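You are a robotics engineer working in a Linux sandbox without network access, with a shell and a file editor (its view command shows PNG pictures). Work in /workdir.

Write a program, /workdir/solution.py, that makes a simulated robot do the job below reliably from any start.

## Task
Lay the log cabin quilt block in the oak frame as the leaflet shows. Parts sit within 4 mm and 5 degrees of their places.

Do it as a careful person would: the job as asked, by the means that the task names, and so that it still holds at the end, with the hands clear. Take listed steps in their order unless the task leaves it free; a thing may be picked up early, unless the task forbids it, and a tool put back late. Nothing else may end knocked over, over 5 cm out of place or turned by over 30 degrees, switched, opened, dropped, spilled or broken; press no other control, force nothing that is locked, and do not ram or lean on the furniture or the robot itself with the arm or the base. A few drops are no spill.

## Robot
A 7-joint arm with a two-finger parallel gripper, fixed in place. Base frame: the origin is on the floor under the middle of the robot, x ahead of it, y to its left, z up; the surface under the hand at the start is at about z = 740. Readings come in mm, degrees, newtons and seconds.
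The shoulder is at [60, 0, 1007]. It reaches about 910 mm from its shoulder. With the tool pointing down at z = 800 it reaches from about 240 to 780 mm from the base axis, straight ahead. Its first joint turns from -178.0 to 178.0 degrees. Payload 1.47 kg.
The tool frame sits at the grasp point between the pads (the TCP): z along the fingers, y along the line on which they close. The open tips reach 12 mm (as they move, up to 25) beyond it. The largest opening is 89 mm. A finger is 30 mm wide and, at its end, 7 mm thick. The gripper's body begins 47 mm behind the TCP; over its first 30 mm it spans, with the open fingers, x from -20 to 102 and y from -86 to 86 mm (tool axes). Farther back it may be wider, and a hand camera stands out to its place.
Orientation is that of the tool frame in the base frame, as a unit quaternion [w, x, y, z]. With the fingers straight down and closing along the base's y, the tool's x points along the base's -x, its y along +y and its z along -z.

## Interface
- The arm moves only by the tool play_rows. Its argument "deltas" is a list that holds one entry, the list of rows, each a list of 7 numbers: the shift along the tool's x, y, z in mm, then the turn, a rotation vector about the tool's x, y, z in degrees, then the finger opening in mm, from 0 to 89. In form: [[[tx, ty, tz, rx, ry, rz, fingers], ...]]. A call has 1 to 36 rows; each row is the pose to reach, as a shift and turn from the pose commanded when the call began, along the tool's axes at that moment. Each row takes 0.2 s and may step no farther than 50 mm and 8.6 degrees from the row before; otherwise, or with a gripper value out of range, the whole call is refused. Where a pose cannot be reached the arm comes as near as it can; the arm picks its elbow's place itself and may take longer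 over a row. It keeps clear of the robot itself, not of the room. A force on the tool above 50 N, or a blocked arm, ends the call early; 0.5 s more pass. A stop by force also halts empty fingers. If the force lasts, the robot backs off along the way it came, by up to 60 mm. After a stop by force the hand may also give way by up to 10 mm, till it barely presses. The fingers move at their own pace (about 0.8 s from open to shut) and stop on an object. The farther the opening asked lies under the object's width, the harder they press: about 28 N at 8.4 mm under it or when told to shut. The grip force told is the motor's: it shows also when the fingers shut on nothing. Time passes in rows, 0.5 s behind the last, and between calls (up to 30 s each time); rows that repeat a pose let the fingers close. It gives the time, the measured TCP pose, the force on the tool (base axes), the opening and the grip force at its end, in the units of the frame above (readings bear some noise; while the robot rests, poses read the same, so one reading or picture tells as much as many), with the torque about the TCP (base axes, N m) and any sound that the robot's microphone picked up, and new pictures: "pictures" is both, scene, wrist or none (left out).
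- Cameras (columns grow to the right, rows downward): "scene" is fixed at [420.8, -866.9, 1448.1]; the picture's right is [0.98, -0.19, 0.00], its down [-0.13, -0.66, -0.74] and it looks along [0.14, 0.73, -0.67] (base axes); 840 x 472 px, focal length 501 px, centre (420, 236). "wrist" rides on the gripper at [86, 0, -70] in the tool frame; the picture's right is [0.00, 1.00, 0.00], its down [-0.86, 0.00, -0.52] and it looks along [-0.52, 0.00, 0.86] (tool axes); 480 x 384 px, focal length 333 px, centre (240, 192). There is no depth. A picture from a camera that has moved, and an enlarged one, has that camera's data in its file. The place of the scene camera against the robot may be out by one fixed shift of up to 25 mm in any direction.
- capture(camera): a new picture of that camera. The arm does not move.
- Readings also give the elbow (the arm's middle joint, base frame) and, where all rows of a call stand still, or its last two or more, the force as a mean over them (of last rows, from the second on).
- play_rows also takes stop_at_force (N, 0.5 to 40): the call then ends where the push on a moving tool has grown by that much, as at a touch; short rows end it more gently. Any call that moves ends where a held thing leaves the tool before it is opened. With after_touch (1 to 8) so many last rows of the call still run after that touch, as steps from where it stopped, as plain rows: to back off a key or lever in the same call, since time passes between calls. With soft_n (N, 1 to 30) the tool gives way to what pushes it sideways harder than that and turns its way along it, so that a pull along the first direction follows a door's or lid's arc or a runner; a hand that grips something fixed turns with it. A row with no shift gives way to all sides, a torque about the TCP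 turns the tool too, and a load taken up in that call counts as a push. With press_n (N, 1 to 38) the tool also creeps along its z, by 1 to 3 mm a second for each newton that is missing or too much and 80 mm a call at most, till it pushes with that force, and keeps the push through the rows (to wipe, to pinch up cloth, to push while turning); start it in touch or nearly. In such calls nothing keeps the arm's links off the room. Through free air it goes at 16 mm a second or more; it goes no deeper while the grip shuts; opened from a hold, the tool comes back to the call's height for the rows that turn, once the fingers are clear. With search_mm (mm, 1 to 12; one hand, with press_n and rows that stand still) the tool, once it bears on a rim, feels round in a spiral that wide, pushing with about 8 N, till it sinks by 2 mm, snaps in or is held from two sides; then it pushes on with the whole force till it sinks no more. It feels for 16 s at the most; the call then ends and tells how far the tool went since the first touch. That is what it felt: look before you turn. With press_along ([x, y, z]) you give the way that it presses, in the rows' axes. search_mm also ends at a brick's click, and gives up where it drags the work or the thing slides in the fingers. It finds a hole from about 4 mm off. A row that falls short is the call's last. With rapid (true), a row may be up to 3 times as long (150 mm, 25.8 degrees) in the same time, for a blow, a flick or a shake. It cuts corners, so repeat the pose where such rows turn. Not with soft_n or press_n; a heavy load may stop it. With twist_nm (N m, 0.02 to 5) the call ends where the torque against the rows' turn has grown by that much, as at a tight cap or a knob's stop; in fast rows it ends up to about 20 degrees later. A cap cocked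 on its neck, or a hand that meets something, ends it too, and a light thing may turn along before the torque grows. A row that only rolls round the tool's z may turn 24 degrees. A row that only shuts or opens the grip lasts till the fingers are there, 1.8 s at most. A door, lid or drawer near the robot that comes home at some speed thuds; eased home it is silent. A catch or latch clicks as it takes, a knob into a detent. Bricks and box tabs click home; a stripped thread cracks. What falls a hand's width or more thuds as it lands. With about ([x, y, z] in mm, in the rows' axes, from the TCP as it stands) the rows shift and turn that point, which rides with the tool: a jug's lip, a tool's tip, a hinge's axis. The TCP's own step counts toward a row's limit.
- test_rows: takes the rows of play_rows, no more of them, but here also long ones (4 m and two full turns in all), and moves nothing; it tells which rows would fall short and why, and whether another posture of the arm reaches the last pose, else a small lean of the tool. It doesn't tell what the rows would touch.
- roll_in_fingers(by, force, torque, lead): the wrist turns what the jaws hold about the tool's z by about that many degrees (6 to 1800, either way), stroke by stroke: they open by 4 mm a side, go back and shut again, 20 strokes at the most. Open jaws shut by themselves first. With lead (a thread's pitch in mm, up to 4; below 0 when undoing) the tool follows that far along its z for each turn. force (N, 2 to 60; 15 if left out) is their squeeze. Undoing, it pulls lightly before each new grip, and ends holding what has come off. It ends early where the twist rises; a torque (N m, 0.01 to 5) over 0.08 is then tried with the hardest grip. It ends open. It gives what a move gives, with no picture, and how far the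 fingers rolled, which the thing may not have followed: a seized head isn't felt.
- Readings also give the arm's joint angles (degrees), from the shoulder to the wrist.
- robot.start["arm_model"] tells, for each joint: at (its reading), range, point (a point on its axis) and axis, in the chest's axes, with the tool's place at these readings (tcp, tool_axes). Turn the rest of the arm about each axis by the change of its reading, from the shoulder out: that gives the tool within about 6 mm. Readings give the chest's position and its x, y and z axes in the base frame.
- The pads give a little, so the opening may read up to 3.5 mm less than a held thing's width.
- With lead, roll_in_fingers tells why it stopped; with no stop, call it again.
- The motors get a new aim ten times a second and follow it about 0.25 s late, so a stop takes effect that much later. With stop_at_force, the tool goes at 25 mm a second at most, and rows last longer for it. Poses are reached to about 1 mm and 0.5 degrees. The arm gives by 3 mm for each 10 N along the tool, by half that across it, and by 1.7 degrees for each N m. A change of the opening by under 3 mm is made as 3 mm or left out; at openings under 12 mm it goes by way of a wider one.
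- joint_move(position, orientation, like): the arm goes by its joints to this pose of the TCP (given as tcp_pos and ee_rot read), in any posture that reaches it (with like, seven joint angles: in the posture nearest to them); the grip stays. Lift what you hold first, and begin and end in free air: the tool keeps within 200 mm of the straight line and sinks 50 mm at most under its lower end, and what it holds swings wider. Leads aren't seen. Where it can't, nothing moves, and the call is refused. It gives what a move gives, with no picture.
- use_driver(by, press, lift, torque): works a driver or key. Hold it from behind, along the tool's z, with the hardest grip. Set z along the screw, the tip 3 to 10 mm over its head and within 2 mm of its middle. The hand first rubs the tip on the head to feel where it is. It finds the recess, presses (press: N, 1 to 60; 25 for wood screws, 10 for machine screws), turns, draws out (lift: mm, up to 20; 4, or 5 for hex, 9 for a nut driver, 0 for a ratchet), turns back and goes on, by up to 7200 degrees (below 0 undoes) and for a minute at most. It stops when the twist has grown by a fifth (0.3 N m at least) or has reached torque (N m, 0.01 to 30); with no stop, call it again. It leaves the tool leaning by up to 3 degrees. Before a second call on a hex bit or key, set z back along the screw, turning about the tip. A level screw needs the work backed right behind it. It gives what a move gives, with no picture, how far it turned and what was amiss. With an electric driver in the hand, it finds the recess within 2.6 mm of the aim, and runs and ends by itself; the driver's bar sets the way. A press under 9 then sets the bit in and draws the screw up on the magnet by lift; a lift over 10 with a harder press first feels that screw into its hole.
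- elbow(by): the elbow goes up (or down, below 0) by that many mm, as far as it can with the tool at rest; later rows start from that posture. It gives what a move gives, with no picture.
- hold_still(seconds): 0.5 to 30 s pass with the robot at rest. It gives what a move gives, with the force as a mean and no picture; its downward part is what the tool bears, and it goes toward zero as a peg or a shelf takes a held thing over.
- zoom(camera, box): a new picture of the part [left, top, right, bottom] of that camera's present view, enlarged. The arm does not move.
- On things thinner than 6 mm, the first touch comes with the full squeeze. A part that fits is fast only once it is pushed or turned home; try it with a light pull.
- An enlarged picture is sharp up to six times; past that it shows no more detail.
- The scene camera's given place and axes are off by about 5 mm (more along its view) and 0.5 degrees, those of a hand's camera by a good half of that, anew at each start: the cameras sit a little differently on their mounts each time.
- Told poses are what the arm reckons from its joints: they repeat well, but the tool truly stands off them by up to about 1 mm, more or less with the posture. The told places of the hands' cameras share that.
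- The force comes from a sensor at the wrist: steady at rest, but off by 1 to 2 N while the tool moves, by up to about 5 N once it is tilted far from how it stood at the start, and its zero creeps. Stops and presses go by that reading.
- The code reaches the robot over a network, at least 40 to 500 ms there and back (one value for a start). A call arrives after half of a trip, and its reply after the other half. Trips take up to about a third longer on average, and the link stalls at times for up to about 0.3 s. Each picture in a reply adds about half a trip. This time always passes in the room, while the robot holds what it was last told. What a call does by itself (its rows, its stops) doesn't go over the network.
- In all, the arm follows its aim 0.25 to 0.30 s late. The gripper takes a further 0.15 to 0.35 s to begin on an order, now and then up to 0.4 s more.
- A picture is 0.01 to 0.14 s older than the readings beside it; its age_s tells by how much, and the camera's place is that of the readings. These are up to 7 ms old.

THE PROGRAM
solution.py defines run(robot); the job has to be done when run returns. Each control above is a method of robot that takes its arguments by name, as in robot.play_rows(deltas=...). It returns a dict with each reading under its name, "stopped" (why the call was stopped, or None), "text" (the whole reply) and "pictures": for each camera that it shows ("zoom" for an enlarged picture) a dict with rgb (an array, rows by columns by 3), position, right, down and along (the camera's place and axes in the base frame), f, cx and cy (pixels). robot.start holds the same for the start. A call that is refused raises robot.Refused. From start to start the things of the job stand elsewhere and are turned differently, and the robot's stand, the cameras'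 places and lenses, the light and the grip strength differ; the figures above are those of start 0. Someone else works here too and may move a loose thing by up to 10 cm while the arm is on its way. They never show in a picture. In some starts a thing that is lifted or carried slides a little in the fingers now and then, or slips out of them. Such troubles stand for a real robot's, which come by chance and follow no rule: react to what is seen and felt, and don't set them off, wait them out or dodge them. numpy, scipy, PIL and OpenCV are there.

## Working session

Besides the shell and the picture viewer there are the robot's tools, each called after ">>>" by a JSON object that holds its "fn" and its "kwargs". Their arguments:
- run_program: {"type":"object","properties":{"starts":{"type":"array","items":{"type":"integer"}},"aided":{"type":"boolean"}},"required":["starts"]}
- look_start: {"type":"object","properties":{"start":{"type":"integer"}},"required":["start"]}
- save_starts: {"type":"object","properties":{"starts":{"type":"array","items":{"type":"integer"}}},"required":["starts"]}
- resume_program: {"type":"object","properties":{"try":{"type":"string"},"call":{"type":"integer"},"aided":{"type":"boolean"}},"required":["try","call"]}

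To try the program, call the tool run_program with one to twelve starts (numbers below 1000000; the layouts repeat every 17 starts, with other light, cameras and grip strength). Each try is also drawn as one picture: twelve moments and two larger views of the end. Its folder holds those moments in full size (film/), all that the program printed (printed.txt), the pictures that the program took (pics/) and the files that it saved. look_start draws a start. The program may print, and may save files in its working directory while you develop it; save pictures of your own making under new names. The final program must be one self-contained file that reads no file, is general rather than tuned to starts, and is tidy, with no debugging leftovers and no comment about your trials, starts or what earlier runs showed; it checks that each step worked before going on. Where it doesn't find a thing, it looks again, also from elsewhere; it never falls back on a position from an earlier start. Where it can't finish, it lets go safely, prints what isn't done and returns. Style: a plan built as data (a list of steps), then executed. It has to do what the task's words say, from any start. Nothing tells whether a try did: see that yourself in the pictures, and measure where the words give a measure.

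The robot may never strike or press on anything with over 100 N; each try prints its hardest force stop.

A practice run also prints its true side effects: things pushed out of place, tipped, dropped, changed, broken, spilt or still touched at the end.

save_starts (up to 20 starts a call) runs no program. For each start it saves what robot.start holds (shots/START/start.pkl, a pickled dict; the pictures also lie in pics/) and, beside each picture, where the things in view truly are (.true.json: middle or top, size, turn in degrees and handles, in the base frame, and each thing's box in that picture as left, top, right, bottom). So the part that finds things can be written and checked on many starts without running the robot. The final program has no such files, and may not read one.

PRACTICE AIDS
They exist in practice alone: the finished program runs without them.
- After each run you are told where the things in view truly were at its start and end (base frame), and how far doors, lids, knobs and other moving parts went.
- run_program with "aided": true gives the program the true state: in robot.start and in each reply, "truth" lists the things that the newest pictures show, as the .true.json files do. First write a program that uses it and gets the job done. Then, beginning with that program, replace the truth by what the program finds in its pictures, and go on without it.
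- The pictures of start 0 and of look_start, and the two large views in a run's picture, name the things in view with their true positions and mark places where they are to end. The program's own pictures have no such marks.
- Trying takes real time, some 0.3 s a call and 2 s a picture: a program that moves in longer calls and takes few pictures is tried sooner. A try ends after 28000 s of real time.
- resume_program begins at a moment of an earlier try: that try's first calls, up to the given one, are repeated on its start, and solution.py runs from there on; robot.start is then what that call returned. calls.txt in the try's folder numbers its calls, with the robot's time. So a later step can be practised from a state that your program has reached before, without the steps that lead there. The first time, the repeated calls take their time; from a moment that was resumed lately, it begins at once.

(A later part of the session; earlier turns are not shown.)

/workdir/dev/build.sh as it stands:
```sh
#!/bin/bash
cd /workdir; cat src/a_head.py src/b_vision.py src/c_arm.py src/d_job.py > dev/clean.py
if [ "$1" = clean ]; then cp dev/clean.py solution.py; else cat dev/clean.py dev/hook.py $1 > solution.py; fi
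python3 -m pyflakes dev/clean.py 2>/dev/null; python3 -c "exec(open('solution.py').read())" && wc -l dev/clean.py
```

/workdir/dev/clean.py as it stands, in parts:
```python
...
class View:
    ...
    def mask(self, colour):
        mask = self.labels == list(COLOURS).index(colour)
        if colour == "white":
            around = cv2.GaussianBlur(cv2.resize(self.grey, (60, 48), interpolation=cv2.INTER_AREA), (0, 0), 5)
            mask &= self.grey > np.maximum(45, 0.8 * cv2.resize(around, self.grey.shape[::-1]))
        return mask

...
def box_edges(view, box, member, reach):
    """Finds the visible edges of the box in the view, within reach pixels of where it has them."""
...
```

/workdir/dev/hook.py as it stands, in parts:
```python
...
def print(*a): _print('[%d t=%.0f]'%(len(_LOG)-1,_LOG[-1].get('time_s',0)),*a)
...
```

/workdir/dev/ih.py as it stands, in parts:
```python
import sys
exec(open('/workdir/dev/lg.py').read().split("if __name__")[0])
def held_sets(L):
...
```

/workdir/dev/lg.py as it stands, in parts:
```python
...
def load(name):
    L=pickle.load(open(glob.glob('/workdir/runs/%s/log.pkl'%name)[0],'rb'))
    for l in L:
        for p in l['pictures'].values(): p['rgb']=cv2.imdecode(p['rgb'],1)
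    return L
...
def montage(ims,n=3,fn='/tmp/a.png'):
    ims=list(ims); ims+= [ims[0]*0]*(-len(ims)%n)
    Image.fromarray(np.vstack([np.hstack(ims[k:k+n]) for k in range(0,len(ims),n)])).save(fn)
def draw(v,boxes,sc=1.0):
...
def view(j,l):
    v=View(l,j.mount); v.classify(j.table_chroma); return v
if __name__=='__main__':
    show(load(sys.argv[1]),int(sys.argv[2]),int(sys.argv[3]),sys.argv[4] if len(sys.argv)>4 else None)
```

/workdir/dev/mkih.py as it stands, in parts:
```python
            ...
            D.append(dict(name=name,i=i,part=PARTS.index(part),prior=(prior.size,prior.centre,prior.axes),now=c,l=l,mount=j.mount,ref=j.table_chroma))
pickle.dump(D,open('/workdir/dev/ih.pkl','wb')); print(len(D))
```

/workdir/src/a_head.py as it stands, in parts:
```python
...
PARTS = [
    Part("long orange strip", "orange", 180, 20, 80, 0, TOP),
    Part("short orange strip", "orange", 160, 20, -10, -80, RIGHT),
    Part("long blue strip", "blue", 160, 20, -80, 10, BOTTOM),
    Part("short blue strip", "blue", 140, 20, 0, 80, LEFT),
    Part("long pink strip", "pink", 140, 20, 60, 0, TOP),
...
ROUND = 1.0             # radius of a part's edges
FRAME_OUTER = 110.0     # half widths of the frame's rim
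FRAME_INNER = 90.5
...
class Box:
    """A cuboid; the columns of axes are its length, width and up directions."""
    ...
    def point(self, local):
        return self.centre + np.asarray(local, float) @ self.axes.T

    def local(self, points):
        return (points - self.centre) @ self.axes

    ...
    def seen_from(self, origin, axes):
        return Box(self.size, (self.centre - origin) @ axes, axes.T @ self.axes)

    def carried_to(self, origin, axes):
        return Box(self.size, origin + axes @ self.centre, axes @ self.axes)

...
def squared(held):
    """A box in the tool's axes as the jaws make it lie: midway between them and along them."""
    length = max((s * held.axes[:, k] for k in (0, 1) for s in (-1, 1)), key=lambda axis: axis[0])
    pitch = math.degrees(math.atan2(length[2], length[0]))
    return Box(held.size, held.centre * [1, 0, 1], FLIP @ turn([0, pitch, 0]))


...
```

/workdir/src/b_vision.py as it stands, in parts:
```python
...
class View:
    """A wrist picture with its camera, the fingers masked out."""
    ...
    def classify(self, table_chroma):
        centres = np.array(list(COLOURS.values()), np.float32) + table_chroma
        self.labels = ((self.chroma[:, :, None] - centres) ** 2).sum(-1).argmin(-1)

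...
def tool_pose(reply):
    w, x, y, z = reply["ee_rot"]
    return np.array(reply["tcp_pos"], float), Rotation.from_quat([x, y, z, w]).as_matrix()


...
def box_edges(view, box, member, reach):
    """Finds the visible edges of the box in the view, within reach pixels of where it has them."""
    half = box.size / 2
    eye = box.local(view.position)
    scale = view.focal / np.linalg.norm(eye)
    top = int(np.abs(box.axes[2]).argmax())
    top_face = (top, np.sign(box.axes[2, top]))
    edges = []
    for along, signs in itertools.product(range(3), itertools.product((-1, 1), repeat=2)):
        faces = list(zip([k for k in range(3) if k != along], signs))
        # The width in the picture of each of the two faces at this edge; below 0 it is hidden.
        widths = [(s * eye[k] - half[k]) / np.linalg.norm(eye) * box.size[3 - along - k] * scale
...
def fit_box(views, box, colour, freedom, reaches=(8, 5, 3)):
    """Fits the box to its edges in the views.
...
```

View /tmp/a.png

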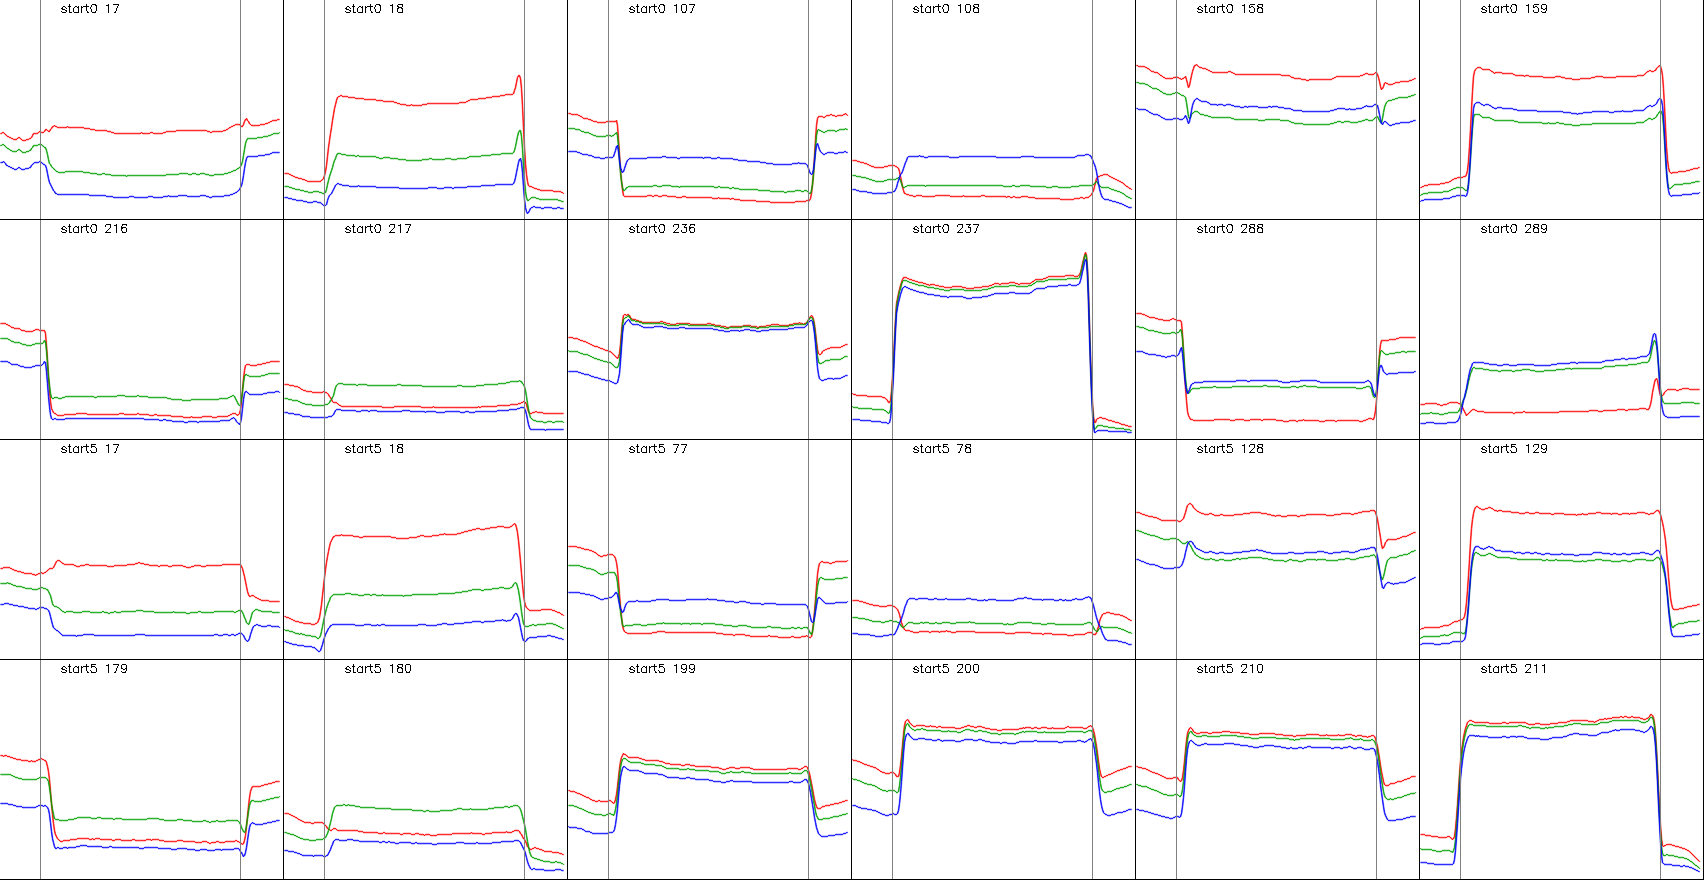

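```bash
cd /workdir && python3 - <<'E'
s=open('src/b_vision.py').read()
s=s.replace("    half = box.size / 2\n    eye = box.local(view.position)","    half = box.size / 2 - PLAY\n    eye = box.local(view.position)")
open('src/b_vision.py','w').write(s)
s=open('src/a_head.py').read()
s=s.replace("FRAME_OUTER =","PLAY = 0.2              # each face lies this far inside the nominal size\nFRAME_OUTER =",1)
open('src/a_head.py','w').write(s)
E
dev/build.sh; cat > dev/te.py <<'E'
exec(open('/workdir/dev/lg.py').read().split("if __name__")[0])
D=pickle.load(open('/workdir/dev/ih.pkl','rb'))
for d in D:
    d['v']=View(d['l'],d['mount']); d['v'].classify(d['ref']); d['pose']=tool_pose(d['l']); d['h']=Box(*d['prior']); d['p']=PARTS[d['part']]
    d['kind']=d['l']['stack'][-1]
def err(d,box):
    h=d['h']; g=squared(box.seen_from(*d['pose'])); L=h.size[0]/2
    e=[h.local(g.point([s*L,0,0])) for s in(1,-1)]
    return [e[0][0]-L,e[0][2],e[1][2]]
def report(E,tag):
    E=np.array(E); print(tag,len(E),'med',np.median(E,0).round(2),'sd',E.std(0).round(2),'p97',np.percentile(abs(E),97,0).round(1))
if __name__=='__main__':
  for PLAY in(0,.15,.25):
    for fr in ((2,.7,1,.3,1,.5),(3,.7,4,.3,4,.5)):
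        R=[(d,*fit_box([d['v']],d['h'].carried_to(*d['pose']),d['p'].colour,fr,(4,3,2))) for d in D]
        for k in('pick','travel','view'): report([err(d,b)+[s] for d,b,s in R if d['kind']==k],'%s %s %s'%(PLAY,fr[2],k))
  for d,b,s in R:
      e=err(d,b)
      if max(np.abs(e))>3.5 and d['kind']!='view': print(d['name'],d['i'],d['p'].name,d['kind'],np.round(e,1),round(s,2),d['h'].centre.round())
E
python3 dev/te.py
```

```text
1179 dev/clean.py
0 1 pick 73 med [-0.2  -1.2  -0.26  0.99] sd [0.51 0.74 0.78 0.18] p97 [1.3 2.4 1.8 1. ]
0 1 travel 71 med [-0.34 -1.1  -0.14  0.99] sd [0.6  0.79 0.64 0.2 ] p97 [1.4 2.5 1.5 1. ]
0 1 view 56 med [-0.15 -0.86  0.    1.  ] sd [0.56 0.62 0.58 0.27] p97 [1.1 2.  1.3 1. ]
0 4 pick 73 med [-0.4  -1.55 -0.66  0.99] sd [0.56 1.42 1.7  0.19] p97 [1.4 4.7 5.8 1. ]
0 4 travel 71 med [-0.37 -1.72 -0.56  0.99] sd [0.7  1.51 1.68 0.19] p97 [1.6 5.1 4.8 1. ]
0 4 view 56 med [-0.18 -1.05 -0.17  1.  ] sd [0.59 1.06 1.31 0.28] p97 [1.4 2.7 3.7 1. ]
0.15 1 pick 73 med [ 0.02 -0.35  0.16  0.99] sd [0.51 0.83 0.8  0.2 ] p97 [1.1 1.6 1.8 1. ]
0.15 1 travel 71 med [-0.11 -0.46  0.23  0.99] sd [0.55 0.8  0.63 0.18] p97 [1.1 2.  1.2 1. ]
0.15 1 view 56 med [0.08 0.12 0.08 1.  ] sd [0.49 0.52 0.4  0.26] p97 [1.1 1.  1.  1. ]
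0.15 4 pick 73 med [ 0.   -0.41  0.12  0.99] sd [0.56 1.2  1.84 0.21] p97 [1.2 3.  4.8 1. ]
0.15 4 travel 71 med [-0.22 -0.5   0.14  0.99] sd [0.61 1.25 1.58 0.2 ] p97 [1.2 3.4 4.  1. ]
0.15 4 view 56 med [-0.02  0.01  0.14  1.  ] sd [0.51 0.98 1.37 0.26] p97 [1.2 2.9 3.3 1. ]
0.25 1 pick 73 med [0.2 0.2 0.4 1. ] sd [0.55 0.84 0.81 0.19] p97 [1.1 2.1 1.7 1. ]
0.25 1 travel 71 med [0.02 0.18 0.55 0.99] sd [0.52 0.77 0.65 0.16] p97 [1.1 1.8 1.4 1. ]
0.25 1 view 56 med [0.3  0.63 0.12 0.99] sd [0.42 0.64 0.51 0.27] p97 [1.2 1.9 1.4 1. ]
0.25 4 pick 73 med [0.22 0.6  0.54 0.99] sd [0.6  1.24 1.92 0.2 ] p97 [1.5 2.7 4.3 1. ]
0.25 4 travel 71 med [0.04 0.34 0.75 0.98] sd [0.66 1.35 1.83 0.2 ] p97 [1.6 3.4 4.3 1. ]
0.25 4 view 56 med [0.24 0.79 0.66 0.99] sd [0.57 1.26 1.46 0.26] p97 [1.7 2.6 3.6 1. ]
008_start1 38 short orange strip pick [-0.4  1.1  3.6] 1.0 [-11.   0.  20.]
008_start3 49 short orange strip pick [0.7 1.7 3.7] 1.0 [-13.   0.  21.]
010_start4 17 long orange strip pick [-0.5  1.4  4.5] 1.0 [-21.  -0.  21.]
010_start4 18 long orange strip travel [-0.6 -3.7 -3.6] 0.33 [-21.  -0.  21.]
010_start4 37 short orange strip pick [0.1 1.5 3.9] 1.0 [-12.  -0.  22.]
010_start4 112 long pink strip travel [-1.3 -3.9 -4.7] 0.42 [ 0.  0. 21.]
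010_start5 38 short orange strip travel [0.4 1.2 4.4] 1.0 [-54.   0.  21.]
010_start6 17 long orange strip pick [ 0.7  2.6 -3.9] 1.0 [-22.   0.  21.]
010_start6 38 short orange strip travel [ 1.   2.1 -4.3] 1.0 [-13.  -0.  21.]
010_start6 78 short blue strip travel [ 0.3  0.1 -6.5] 0.24 [-2. -0. 20.]
010_start6 108 long pink strip pick [ 0.5  0.8 -5.5] 0.18 [-2. -0. 21.]
010_start8 24 long orange strip pick [ 1.1  3.1 -3.5] 1.0 [-22.  -0.  21.]
010_start8 94 long blue strip pick [ 1.2  1.9 -4.4] 1.0 [-13.  -0.  21.]
```

```bash
cd /workdir && cat > /tmp/t.py <<'E'
exec(open('/workdir/dev/te.py').read().split("if __name__=='__main__':\n  for PLAY")[0])
ims=[]
for d in D:
    b,s=fit_box([d['v']],d['h'].carried_to(*d['pose']),d['p'].colour,(2,.7,1,.3,1,.5),(4,3,2))
    if s<0.7:
        m=cv2.GaussianBlur(d['v'].mask(d['p'].colour).astype('f4'),(0,0),1)
        E=box_edges(d['v'],b,m,2)
        print(d['name'],d['i'],d['p'].name,d['kind'],round(s,2),[(''.join('xyz'[k]+'-+'[int(q>0)] for k,q in e.faces),len(e.local),round(float(np.median(e.strength)),1)) for e in E])
        im=draw(d['v'],[(b,(0,255,0))]); cv2.putText(im,d['name'][4:]+' %d'%d['i'],(5,20),0,.6,(255,255,255)); ims.append(im)
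montage(ims[::max(1,len(ims)//8)][:8],4)
E
python3 /tmp/t.py | cut -c1-200
```

```text
008_start1 18 long orange strip travel 0.52 [('y-z+', 7, 43.1), ('y+z+', 10, 60.6), ('x+z-', 7, 0.0), ('x+z+', 7, 0.0)]
008_start3 29 long orange strip travel 0.51 [('y-z+', 9, 25.3), ('y+z+', 8, 37.4), ('x+z-', 7, 0.0), ('x+z+', 7, 0.7)]
010_start0 256 short white strip pick 0.26 [('y-z+', 10, 48.0), ('y+z+', 11, 36.4), ('x-z+', 6, 0.0), ('x+z+', 7, 52.4)]
010_start0 314 short teal strip view 0.25 [('x-z+', 7, 10.8), ('x+z-', 7, 0.0), ('x+z+', 7, 25.5), ('x+y-', 7, 0.0), ('x+y+', 7, 0.0)]
010_start0 332 short teal strip view 0.25 [('x-z+', 7, 10.2), ('x+z-', 7, 0.0), ('x+z+', 7, 30.8), ('x+y-', 7, 0.0), ('x+y+', 7, 0.0)]
010_start4 23 long orange strip view 0.17 [('y-z+', 6, 0.5), ('y+z+', 8, 0.0), ('x+z-', 7, 17.1), ('x+z+', 7, 45.3)]
010_start4 57 long blue strip pick 0.33 [('y-z+', 8, 52.8), ('y+z+', 7, 61.7), ('x+z-', 7, 0.0), ('x+z+', 7, 0.3)]
010_start4 80 short blue strip pick 0.52 [('y-z+', 7, 57.9), ('y+z+', 11, 68.1), ('x+z-', 7, 0.0), ('x+z+', 7, 0.8)]
010_start4 101 long pink strip travel 0.31 [('y-z+', 8, 23.6), ('y+z+', 8, 26.2), ('x+z+', 7, 0.0)]
010_start5 43 short orange strip view 0.17 [('x+z-', 7, 0.1), ('x+z+', 5, 37.7), ('x+y-', 6, 0.1), ('x+y+', 7, 0.1)]
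010_start5 129 short pink strip travel 0.25 [('y-z+', 12, 55.7), ('y+z+', 8, 47.5), ('x-z+', 7, 0.0), ('x+z-', 7, 0.0), ('x+z+', 7, 0.0)]
010_start5 159 long green strip pick 0.27 [('y-z+', 10, 47.2), ('y+z+', 8, 49.9), ('x-z+', 7, 0.0), ('x+z-', 7, 0.0), ('x+z+', 7, 0.4)]
010_start5 165 long green strip view 0.37 [('y-z+', 7, 21.1), ('y+z+', 11, 30.0), ('x-z+', 7, 0.1), ('x+z-', 7, 0.0), ('x+z+', 7, 51.4)]
010_start6 38 short orange strip travel 0.36 [('y-z+', 6, 10.9), ('y+z+', 12, 7.2), ('x+z-', 7, 16.0), ('x+z+', 7, 10.9)]
010_start6 63 long blue strip view 0.62 [('y-z+', 7, 27.3), ('y+z+', 9, 30.9), ('x+z-', 7, 0.0), ('x+z+', 7, 0.8)]
010_start6 97 long pink strip pick 0.16 [('y-z+', 10, 0.4), ('y+z+', 10, 0.0), ('x-z+', 7, 43.1)]
010_start6 108 long pink strip pick 0.25 [('y-z+', 7, 0.0), ('y+z+', 14, 11.2), ('x+z-', 7, 4.4), ('x+z+', 7, 13.8)]
010_start6 134 short pink strip view 0.37 [('y-z+', 7, 0.4), ('y+z+', 13, 49.2), ('x-z+', 7, 57.9), ('x+z-', 7, 0.2), ('x+z+', 7, 61.8)]
010_start6 230 short white strip pick 0.55 [('y-z+', 12, 1.3), ('y+z+', 11, 0.5), ('x-z+', 5, 27.9), ('x+z-', 7, 9.7), ('x+z+', 7, 35.0)]
010_start6 231 short white strip travel 0.39 [('y-z+', 11, 0.5), ('y+z+', 11, 0.0), ('x-z+', 6, 22.9), ('x+z-', 7, 9.7), ('x+z+', 7, 33.1)]
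010_start6 298 short teal strip view 0.25 [('x-z+', 7, 10.7), ('x+z-', 7, 0.0), ('x+z+', 7, 82.9), ('x+y-', 7, 0.0), ('x+y+', 7, 0.0)]
010_start6 316 short teal strip view 0.25 [('x-z+', 7, 13.3), ('x+z-', 7, 0.0), ('x+z+', 7, 33.9), ('x+y-', 7, 0.0), ('x+y+', 7, 0.0)]
```

View /tmp/a.png

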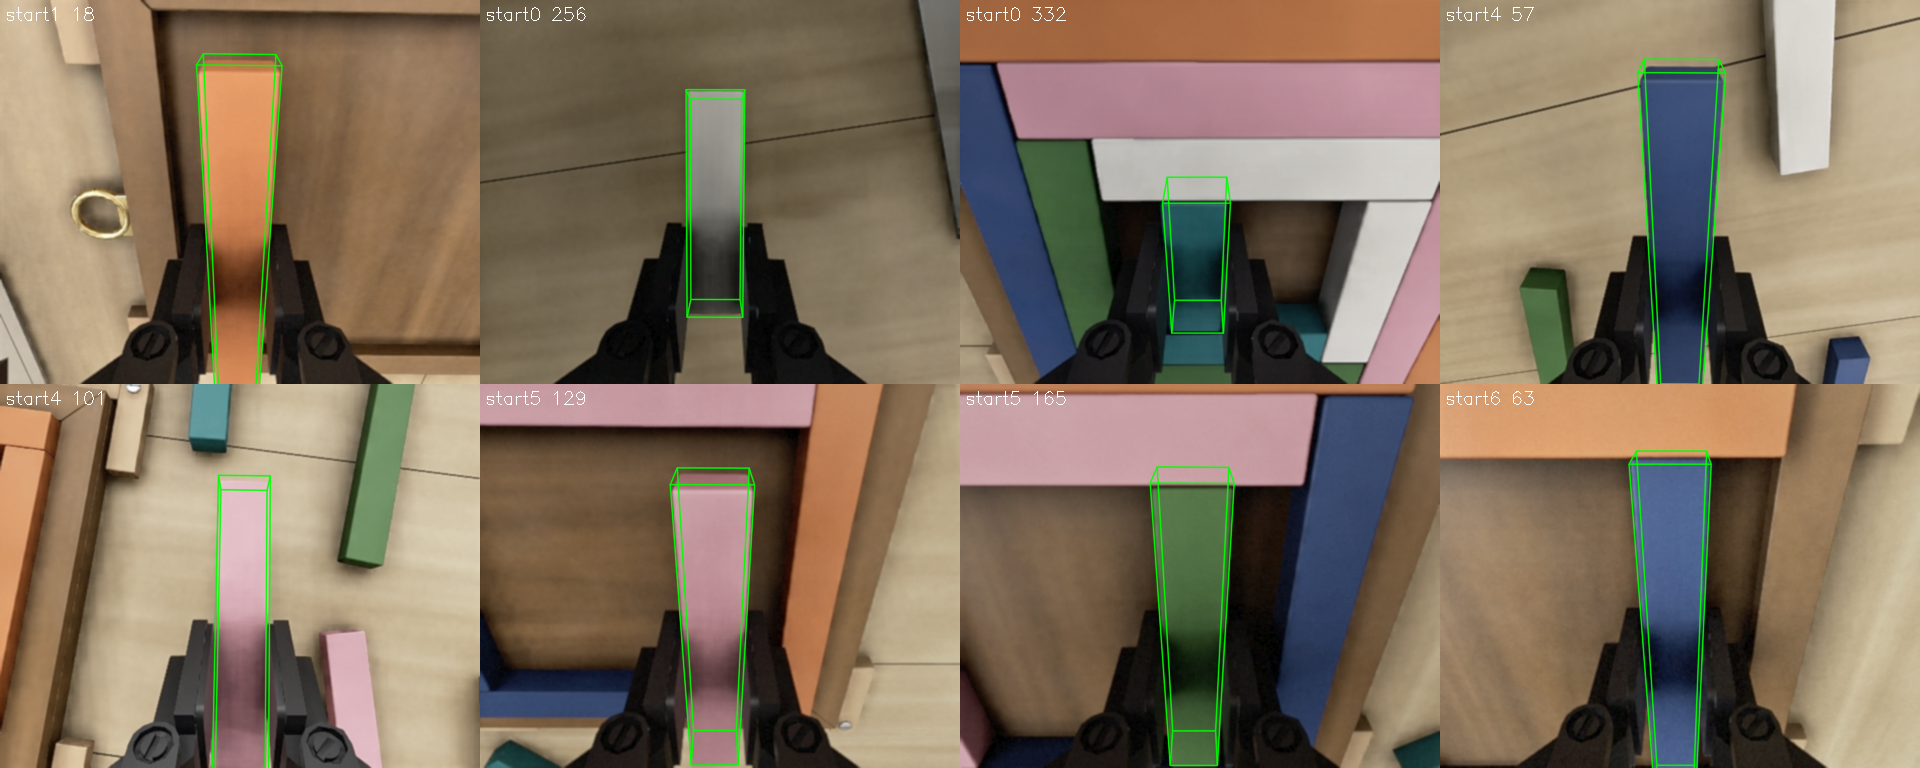

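```bash
cd /workdir && ls && cat src/a_head.py src/b_vision.py
```

```text
dev
pics
runs
shots
solution.py
src
start0
"""Lays the log cabin quilt block in the oak frame, from the outside in.

Lengths are in mm, angles in degrees, forces in newtons.  Places in the frame
are given in the frame's axes: x towards its brass ring, y to the left of that.
"""
import itertools
import math
from collections import namedtuple

import cv2
import numpy as np
from scipy.ndimage import map_coordinates
from scipy.optimize import differential_evolution, least_squares
from scipy.spatial.transform import Rotation

# ---------------------------------------------------------------- the block

# side: the direction, in the frame, of the wall that the part lies against.
Part = namedtuple("Part", "name colour length width x y side")
TOP, RIGHT, BOTTOM, LEFT = 0, -90, 180, 90
PARTS = [
    Part("long orange strip", "orange", 180, 20, 80, 0, TOP),
    Part("short orange strip", "orange", 160, 20, -10, -80, RIGHT),
    Part("long blue strip", "blue", 160, 20, -80, 10, BOTTOM),
    Part("short blue strip", "blue", 140, 20, 0, 80, LEFT),
    Part("long pink strip", "pink", 140, 20, 60, 0, TOP),
    Part("short pink strip", "pink", 120, 20, -10, -60, RIGHT),
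    Part("long green strip", "green", 120, 20, -60, 10, BOTTOM),
    Part("short green strip", "green", 100, 20, 0, 60, LEFT),
    Part("long white strip", "white", 100, 20, 40, 0, TOP),
    Part("short white strip", "white", 80, 20, -10, -40, RIGHT),
    Part("long teal strip", "teal", 80, 20, -40, 10, BOTTOM),
    Part("short teal strip", "teal", 60, 20, 0, 40, LEFT),
    Part("long yellow strip", "yellow", 60, 20, 20, 0, TOP),
    Part("short yellow strip", "yellow", 40, 20, -10, -20, RIGHT),
    Part("red square", "red", 40, 40, -10, 10, RIGHT),
]
THICK = 16.0            # height of every part
ROUND = 1.0             # radius of a part's edges
PLAY = 0.2              # each face lies this far inside the nominal size
FRAME_OUTER = 110.0     # half widths of the frame's rim
FRAME_INNER = 90.5
FLOOR = 12.0            # heights of the frame's floor and rim over the table
RIM = 20.0
RING_AT = 128.0         # from the frame's middle to the middle of its ring
LEAFLET_LEAN = 27.0     # it leans back by at least this
NOMINAL_TABLE = 740.0

# Log colour ratios (red/green, blue/green) relative to those of the table top.
COLOURS = {
    "table": (0.0, 0.0), "oak": (0.14, -0.06), "red": (1.05, 0.28),
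    "yellow": (0.02, -0.56), "teal": (-0.97, 0.39), "white": (-0.15, 0.25),
    "green": (-0.63, -0.27), "pink": (0.26, 0.42), "blue": (-0.47, 0.87),
    "orange": (0.53, -0.25),
}

# ---------------------------------------------------------------- geometry

UP = np.array([0.0, 0.0, 1.0])
FLIP = np.diag([1.0, -1.0, -1.0])
CORNERS = np.array(list(itertools.product((-1, 1), repeat=3)), float)


def unit(yaw):
    return np.array([math.cos(math.radians(yaw)), math.sin(math.radians(yaw)), 0.0])


def heading(vector):
    return math.degrees(math.atan2(vector[1], vector[0]))


def wrap(angle, period=360.0):
    return (angle + period / 2) % period - period / 2


def turn(rotvec):
    return Rotation.from_rotvec(rotvec, degrees=True).as_matrix()


def at_height(point, z):
    return np.array([point[0], point[1], z])


def tool_axes(yaw, tilt=0.0, roll=0.0):
    """Fingers down, the camera towards yaw; tilt swings the fingers that way."""
    return turn([0, 0, yaw]) @ FLIP @ turn([0, tilt, 0]) @ turn([roll, 0, 0])


def tool_angles(axes):
    yaw, pitch, roll = Rotation.from_matrix(axes @ FLIP).as_euler("ZYX", degrees=True)
    return np.array([yaw, -pitch, roll])


def tip_reach(opening):
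    """How far the finger tips stand out beyond the TCP."""
    return float(np.interp(opening, [0, 20, 30, 40, 60, 89], [24.4, 25, 24.9, 24.3, 21.1, 12.3]))


class Box:
    """A cuboid; the columns of axes are its length, width and up directions."""

    def __init__(self, size, centre, axes):
        self.size = np.array(size, float)
        self.centre = np.array(centre, float)
        self.axes = np.array(axes, float)

    @classmethod
    def flat(cls, size, centre, yaw):
        return cls(size, centre, turn([0, 0, yaw]))

    @property
    def yaw(self):
        return heading(self.axes[:, 0])

    @property
    def lean(self):
        return math.degrees(math.acos(min(1.0, abs(self.axes[2, 2]))))

    def point(self, local):
        return self.centre + np.asarray(local, float) @ self.axes.T

    def local(self, points):
        return (points - self.centre) @ self.axes

    def corners(self):
        return self.point(CORNERS * self.size / 2)

    def moved(self, change):
        """Shifted by change[:3] and turned by change[3:], in its own axes."""
        return Box(self.size, self.point(change[:3]), self.axes @ turn(change[3:]))

    def seen_from(self, origin, axes):
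        return Box(self.size, (self.centre - origin) @ axes, axes.T @ self.axes)

    def carried_to(self, origin, axes):
        return Box(self.size, origin + axes @ self.centre, axes @ self.axes)

    def distance(self, points):
        """Distance of points from the surface, negative inside."""
        excess = np.abs(self.local(points)) - self.size / 2
        return np.linalg.norm(np.maximum(excess, 0), axis=-1) + np.minimum(excess.max(-1), 0)


def upright(box):
    """The same box, with the side axis that points up most as its third."""
    quarter = max(range(0, 360, 90), key=lambda q: (box.axes @ turn([q, 0, 0]))[2, 2])
    return Box(box.size[[0, 2, 1]] if quarter % 180 else box.size, box.centre, box.axes @ turn([quarter, 0, 0]))


def squared(held):
    """A box in the tool's axes as the jaws make it lie: midway between them and along them."""
    length = max((s * held.axes[:, k] for k in (0, 1) for s in (-1, 1)), key=lambda axis: axis[0])
    pitch = math.degrees(math.atan2(length[2], length[0]))
    return Box(held.size, held.centre * [1, 0, 1], FLIP @ turn([0, pitch, 0]))


def part_size(part):
    return np.array([part.length, part.width, THICK], float)


def grid(*ranges):
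    return np.array(list(itertools.product(*ranges)), float)


# ---------------------------------------------------------------- seeing

class View:
    """A wrist picture with its camera, the fingers masked out."""

    def __init__(self, reply, mount):
        picture = reply["pictures"]["wrist"]
        self.told_position = np.array(picture["position"], float)
        self.told_axes = np.array([picture[k] for k in ("right", "down", "along")], float).T
        self.focal = picture["f"]
        self.middle = np.array([picture["cx"], picture["cy"]]) - 0.5
        self.remount(mount)
        rgb = np.asarray(picture["rgb"], np.float32)
        self.image = cv2.GaussianBlur(rgb, (0, 0), 0.8)
        soft = cv2.GaussianBlur(rgb, (0, 0), 1.2)
        level = np.log(soft + 12) - 0.25 * np.log(1 - soft / 288) + 0.17 * soft / 255
        self.chroma = level[..., [0, 2]] - level[..., [1]]
        self.grey = soft.mean(2)
        self.clear = self.without_fingers(reply)
        self.labels = None

    def remount(self, mount):
        """Applies the camera's mounting error: a shift and a turn in its own axes."""
        self.position = self.told_position + self.told_axes @ mount[:3]
        self.axes = self.told_axes @ turn(mount[3:])

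    def project(self, points):
        local = (points - self.position) @ self.axes
        return self.middle + self.focal * local[..., :2] / np.maximum(local[..., 2:], 1.0)

    def rays(self, pixels):
        flat = (np.asarray(pixels, float) - self.middle) / self.focal
        return np.concatenate([flat, np.ones_like(flat[..., :1])], -1) @ self.axes.T

    def on_plane(self, pixels, z):
        rays = self.rays(pixels)
        return self.position + rays * (z - self.position[2]) / np.minimum(rays[..., 2:], -0.05)

    def outline(self, points):
        mask = np.zeros(self.grey.shape, np.uint8)
        hull = cv2.convexHull(np.round(self.project(points)).astype(np.int32))
        return cv2.fillConvexPoly(mask, hull, 1).view(bool)

    def without_fingers(self, reply):
        tcp, axes = tool_pose(reply)
        half, tip = reply["grip_width"] / 2, tip_reach(reply["grip_width"])
        clear = np.ones(self.grey.shape, bool)
        for side in (-1, 1):
            finger = grid((-17, 17), side * (half + np.array([-2, 15])), (tip - 45, tip + 2))
            knuckle = grid((-19, 19), side * (half + np.array([-2, 30])), (-65, tip - 38))
            for points in (finger, knuckle):
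                clear &= ~self.outline(tcp + points @ axes.T)
        clear[:3], clear[-3:], clear[:, :3], clear[:, -3:] = False, False, False, False
        return clear

    def classify(self, table_chroma):
        centres = np.array(list(COLOURS.values()), np.float32) + table_chroma
        self.labels = ((self.chroma[:, :, None] - centres) ** 2).sum(-1).argmin(-1)

    def mask(self, colour):
        mask = self.labels == list(COLOURS).index(colour)
        if colour == "white":
            around = cv2.GaussianBlur(cv2.resize(self.grey, (60, 48), interpolation=cv2.INTER_AREA), (0, 0), 5)
            mask &= self.grey > np.maximum(45, 0.8 * cv2.resize(around, self.grey.shape[::-1]))
        return mask

    def profiles(self, pixels, normals, reach):
        """Colour gradient across an edge, at offsets along its normals."""
        offsets = np.arange(-reach, reach + 0.01, 0.25)
        places = pixels[:, None] + offsets[:, None] * normals[:, None]
        tangents = normals[:, None, ::-1] * [1, -1]
        step = sum(sample(self.image, places + along * tangents + 0.75 * normals[:, None])
                   - sample(self.image, places + along * tangents - 0.75 * normals[:, None])
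                   for along in (-1.5, 0, 1.5))
        return offsets, places, np.linalg.norm(step, axis=-1) / 4.5


def tool_pose(reply):
    w, x, y, z = reply["ee_rot"]
    return np.array(reply["tcp_pos"], float), Rotation.from_quat([x, y, z, w]).as_matrix()


def sample(image, pixels):
    if image.ndim == 3:
        return np.stack([sample(image[..., c], pixels) for c in range(image.shape[2])], -1)
    return map_coordinates(image, [pixels[..., 1], pixels[..., 0]], order=1, output=np.float32)


def strongest(offsets, gradient, weight):
    """Per profile: the offset of the best weighted peak of the gradient, and its weighted height."""
    peaks = np.zeros_like(gradient)
    inner = gradient[:, 1:-1]
    peaks[:, 1:-1] = inner * ((inner >= gradient[:, :-2]) & (inner > gradient[:, 2:]))
    peaks *= weight
    return offsets[peaks.argmax(1)], peaks.max(1)


def edge_normals(view, points, outward):
    """Picture normals of a straight edge that point the way of the 3-D direction outward."""
    pixels = view.project(points)
    tangent = pixels[-1] - pixels[0]
    normal = np.array([tangent[1], -tangent[0]]) / max(np.linalg.norm(tangent), 1e-6)
    if (view.project(points[0] + outward) - pixels[0]) @ normal < 0:
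        normal = -normal
    return pixels, np.tile(normal, (len(points), 1))


Edge = namedtuple("Edge", "view faces local normals targets strength")


def box_edges(view, box, member, reach):
    """Finds the visible edges of the box in the view, within reach pixels of where it has them."""
    half = box.size / 2 - PLAY
    eye = box.local(view.position)
    scale = view.focal / np.linalg.norm(eye)
    top = int(np.abs(box.axes[2]).argmax())
    top_face = (top, np.sign(box.axes[2, top]))
    edges = []
    for along, signs in itertools.product(range(3), itertools.product((-1, 1), repeat=2)):
        faces = list(zip([k for k in range(3) if k != along], signs))
        # The width in the picture of each of the two faces at this edge; below 0 it is hidden.
        widths = [(s * eye[k] - half[k]) / np.linalg.norm(eye) * box.size[3 - along - k] * scale
                  for k, s in faces]
        if max(widths) < 4 or (along == top and max(widths) < 12):
            continue
        crease = min(widths) > 4
        count = int(np.clip(box.size[along] / 4, 7, 24))
        local = np.zeros((count, 3))
        local[:, along] = np.linspace(3 - half[along], half[along] - 3, count)
        outward = np.zeros(3)
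        for k, s in faces:
            local[:, k] = s * (half[k] - ROUND)
            outward[k] = s * math.sqrt(0.5)
        across = np.cross(np.eye(3)[along], local[0] - eye)
        across /= np.linalg.norm(across)
        k, s = faces[int(np.argmin(widths))]
        across *= np.sign(across[k] * s)
        local += ROUND * (outward if crease else across)
        pixels, normals = edge_normals(view, box.point(local), box.axes @ across)
        keep = sample(view.clear.astype(np.float32), pixels) > 0.99
        if keep.sum() < 3:
            continue
        local, pixels, normals = local[keep], pixels[keep], normals[keep]
        offsets, places, gradient = view.profiles(pixels, normals, reach)
        inside = sample(member, places - 3 * normals[:, None])
        outside = sample(member, places + 3 * normals[:, None])
        weight = np.maximum(inside, outside) if crease else inside * (1 - 0.7 * outside)
        spread = min(reach, min(widths) / 2) if crease else reach
        shift, strength = strongest(offsets, gradient, weight * np.exp(-(offsets / spread) ** 2))
        strength *= 1.0 if top_face in faces else 0.5
        edges.append(Edge(view, faces, local, normals, (pixels * normals).sum(1) + shift, strength))
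    return edges


def edge_errors(box, edge):
    return (edge.view.project(box.point(edge.local)) * edge.normals).sum(1) - edge.targets


def fit_box(views, box, colour, freedom, reaches=(8, 5, 3)):
    """Fits the box to its edges in the views.

    freedom: how far it is expected to be off, along and about its own axes.
    Gives the box and a score from 0 to 1 for how well the views bear it out.
    """
    members = [cv2.GaussianBlur(v.mask(colour).astype(np.float32), (0, 0), 1.0) for v in views]
    start, freedom, change = box, np.array(freedom, float), np.zeros(6)
    for reach in reaches:
        edges = [e for v, m in zip(views, members) for e in box_edges(v, box, m, reach)]
        if not edges:
            return box, 0.0
        trust = np.concatenate([np.clip(e.strength / 6, 0, 1) for e in edges])

        def errors(x):
            candidate = start.moved(x * freedom)
            return np.concatenate([edge_errors(candidate, e) for e in edges])

        for _ in range(4):
            now = errors(change)
            jacobian = np.stack([(errors(change + 0.01 * d) - now) / 0.01 for d in np.eye(6)], 1)
            weighted = jacobian.T * trust / (1 + (4 * now / reach) ** 2)
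            change = change - np.linalg.solve(weighted @ jacobian + np.eye(6), weighted @ now + change)
        box = start.moved(change * freedom)
    return box, min(agreement(v, box, m, [e for e in edges if e.view is v]) for v, m in zip(views, members))


def agreement(view, box, member, edges):
    """From 0 to 1: the top face has the part's colour, and edges lie where the box has them."""
    top = int(np.abs(box.axes[2]).argmax())
    spots = grid(*[[np.sign(box.axes[2, k])] if k == top else np.linspace(-1, 1, 9) for k in range(3)])
    scale = view.focal / np.linalg.norm(box.centre - view.position)
    pixels = view.project(box.point(spots * (box.size / 2 - (1 + 3 / scale) * (np.arange(3) != top))))
    pixels = pixels[sample(view.clear.astype(np.float32), pixels) > 0.99]
    if len(pixels) < 12 or not edges:
        return 0.0
    found = {}
    for edge in edges:
        share = np.mean((np.abs(edge_errors(box, edge)) < 1.2 + 0.4 * scale) & (edge.strength > 1))
        for face in edge.faces:
            if face[0] != top:
                found[face] = max(share, found.get(face, 0))
    shares = list(found.values()) or [0]
    return float(sample(member, pixels).mean() * (min(shares) + np.mean(shares)) / 2)


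def cover_box(views, box, colour, span):
    """The box, moved by at most span along and about its axes, that best covers its colour in the views."""
    span = np.array(span, float)
    free = span > 0
    gains = [(np.where(v.mask(colour), 1, -np.clip(v.grey / np.median(v.grey), 0.3, 1)) * v.clear)
             .astype(np.float32) for v in views]

    def candidate(x):
        change = np.zeros(6)
        change[free] = x
        return box.moved(change * span)

    def cost(x):
        corners, total = candidate(x).corners(), 0.0
        for view, gain in zip(views, gains):
            inside = view.outline(corners).view(np.uint8)
            total += cv2.mean(gain, inside)[0] * cv2.countNonZero(inside)
        return 60 * x @ x - total

    count = int(free.sum())
    result = differential_evolution(cost, [(-1, 1)] * count, x0=np.zeros(count), popsize=8,
                                    maxiter=12 * count, tol=0.002, polish=False, seed=1)
    return candidate(result.x)


Blob = namedtuple("Blob", "view outline whole")


def find_blobs(view, colour, least_area, hidden=()):
    """Patches of a colour of at least that many mm2, outside the hidden boxes."""
    mask = view.mask(colour) & view.clear
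    for box in hidden:
        mask &= ~view.outline(box.corners())
    mask = cv2.morphologyEx(mask.astype(np.uint8), cv2.MORPH_OPEN, np.ones((3, 3), np.uint8))
    rim = cv2.dilate((~view.clear).astype(np.uint8), np.ones((5, 5), np.uint8))
    blobs = []
    for contour in cv2.findContours(mask, cv2.RETR_EXTERNAL, cv2.CHAIN_APPROX_NONE)[0]:
        outline = contour[:, 0]
        ground = view.on_plane(outline, NOMINAL_TABLE + THICK)[:, :2].astype(np.float32)
        if cv2.contourArea(ground) >= least_area:
            blobs.append(Blob(view, outline, not rim[outline[:, 1], outline[:, 0]].any()))
    return blobs


def footprint(blob, top):
    """The flat box round a blob whose top face is at that height."""
    ground = blob.view.on_plane(blob.outline, top)[:, :2].astype(np.float32)
    centre, (length, width), yaw = cv2.minAreaRect(ground)
    if width > length:
        length, width, yaw = width, length, yaw + 90
    return Box.flat([length, width, THICK], [*centre, top - THICK / 2], wrap(yaw, 180))


def flat_part(blob, part, support):
    """The part fitted to the blob as lying flat at the height support, and its score."""
    rough, size = footprint(blob, support + THICK), part_size(part)
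    spare = (rough.size - size)[:2]
    if not blob.whole or spare.min() < -8 or spare.max() > 16:
        return rough, 0.0
    # Side faces show on the camera's side only, so the far borders are the top face's.
    eye = rough.local(blob.view.position)[:2]
    shift = -np.sign(eye) * (np.abs(eye) > size[:2] / 2) * np.maximum(spare, 0) / 2
    guess = Box(size, rough.point([*shift, 0]), rough.axes)
    box, score = fit_box([blob.view], guess, part.colour, (5, 5, 0, 0, 0, 8), (5, 3, 2))
    return box, score


def table_outline(views, table):
    """The outline of as much of the table top as the views show."""
    points = []
    for view in views:
        wood = cv2.erode(view.mask("table").astype(np.uint8), np.ones((15, 15), np.uint8))
        rows, columns = np.nonzero(wood[::4, ::4] & view.clear[::4, ::4])
        points.append(view.on_plane(4 * np.stack([columns, rows], 1), table)[:, :2])
    return cv2.convexHull(np.concatenate(points).astype(np.float32))


def find_leaflet(views, frame_middle, table):
    """A block that stands for the leaflet and what lies behind it, or None if it isn't seen."""
    blobs = [b for view in views for b in find_blobs(view, "white", 5000)]
    grounds = [b.view.on_plane(b.outline, table)[:, :2].astype(np.float32) for b in blobs]
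    grounds = [g for g in grounds if np.linalg.norm(g - frame_middle[:2], axis=1).min() < 450]
    if not grounds:
        return None
    hull = cv2.convexHull(max(grounds, key=cv2.contourArea))
    hull = np.pad(cv2.approxPolyDP(hull, 4, True)[:, 0], ((0, 0), (0, 1)))
    sides = list(zip(hull, np.roll(hull, 1, 0)))
    # Its foot is the border that looks widest from the frame.
    a, b = max(sides, key=lambda s: abs(wrap(heading(s[0] - frame_middle) - heading(s[1] - frame_middle)))
               / np.linalg.norm(((s[0] + s[1]) / 2 - frame_middle)[:2]))
    foot = at_height((a + b) / 2, table)
    yaw = heading(b - a) + 90
    if unit(yaw) @ (foot - frame_middle) < 0:
        yaw += 180
    axes = turn([0, 0, yaw]) @ turn([0, LEAFLET_LEAN, 0])
    return Box([300, np.linalg.norm(b - a) + 10, 330], foot + axes @ [148, 0, 160], axes)


def find_frame(view):
    """The middle and the turn of the square that stands out most as dark oak."""
    cell = 3.0
    ground = grid(*[np.arange(-130, 131) * cell] * 2, [0.0]).reshape(261, 261, 3)
    ground += view.on_plane(view.middle, NOMINAL_TABLE + RIM)
    darkness = np.clip(np.log(np.median(view.grey) / (view.grey + 1)), -0.2, 0.5)
    likeness = sample((view.mask("oak") + darkness) * view.clear, view.project(ground))
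    spots = grid(*[np.arange(-66, 67) * cell] * 2).reshape(133, 133, 2)
    best = (-np.inf, None, None)
    for yaw in range(-44, 46, 2):
        out = np.abs(spots @ turn([0, 0, yaw])[:2, :2]).max(-1)
        inside, around = out < FRAME_OUTER, (out > FRAME_OUTER) & (out < FRAME_OUTER + 25)
        score = cv2.filter2D(likeness, -1, (inside / inside.sum() - around / around.sum()).astype(np.float32))
        if score.max() > best[0]:
            best = (score.max(), ground[np.unravel_index(score.argmax(), score.shape)], yaw)
    return best


def fit_frame(views, middle, yaw, mount, fit_mount, reaches):
    """Fits the rim's top edges, and the camera's mounting error along with them if asked.

    Gives the middle of the rim's top, its turn, the mounting error and the share of edge points found.
    """
    start = np.array([*middle, yaw, FRAME_OUTER, FRAME_INNER, *mount])
    freedom = np.array([20, 20, 0, 5, 0.3, 0.3] + [4, 4, 4, 0.5, 0.5, 0.5] if fit_mount
                       else [20, 20, 0, 5, 0.3, 0.3] + [0] * 6, float)

    def lines(x):
        for view in views:
            view.remount(x[6:])
        along = np.linspace(-62, 62, 21)[:, None]
        return [(x[:3] + half * unit(x[3] + side) + along * unit(x[3] + side + 90), unit(x[3] + side))
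                for half in x[4:6] for side in (TOP, RIGHT, BOTTOM, LEFT)]

    change = np.zeros(12)
    for reach in reaches:
        found = []
        for view, (k, (points, outward)) in itertools.product(views, enumerate(lines(start + change * freedom))):
            pixels, normals = edge_normals(view, points, outward)
            offsets, _, gradient = view.profiles(pixels, normals, reach)
            shift, strength = strongest(offsets, gradient, np.exp(-(offsets / reach) ** 2))
            keep = (sample(view.clear.astype(np.float32), pixels) > 0.99) & (strength > 0)
            found.append((view, k, keep, normals[0], pixels @ normals[0] + shift))

        def errors(x):
            model = lines(start + x * freedom)
            return np.concatenate([(view.project(model[k][0]) @ normal - target)[keep]
                                   for view, k, keep, normal, target in found] + [0.3 * x])

        result = least_squares(errors, change, loss="cauchy", f_scale=max(0.4, reach / 8))
        change = result.x
    x = start + change * freedom
    lines(x)
    return x[:3], x[3], x[6:], float(np.mean(np.abs(result.fun[:-12]) < 1.0))


def ring_side(view, middle, yaw):
    """Which way the frame's top lies: the side with a small round rim standing out from it."""
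    spokes = np.array([unit(a) for a in range(0, 360, 15)])
    radii = np.arange(6.0, 19.0)[:, None, None]
    scores = {}
    for side in (TOP, RIGHT, BOTTOM, LEFT):
        centres = [middle + (RING_AT + d) * unit(yaw + side) - h * UP for d in (-3, 0, 3) for h in (6, 14)]
        levels = [np.log(sample(view.image, view.project(c + radii * spokes)) + 12) for c in centres]
        scores[side] = max(np.percentile(np.abs(np.diff(v, axis=0)).sum((0, 2)), 20) for v in levels)
    ranked = sorted(scores, key=scores.get)
    return wrap(yaw + ranked[-1]), scores[ranked[-1]] / scores[ranked[-2]]
```

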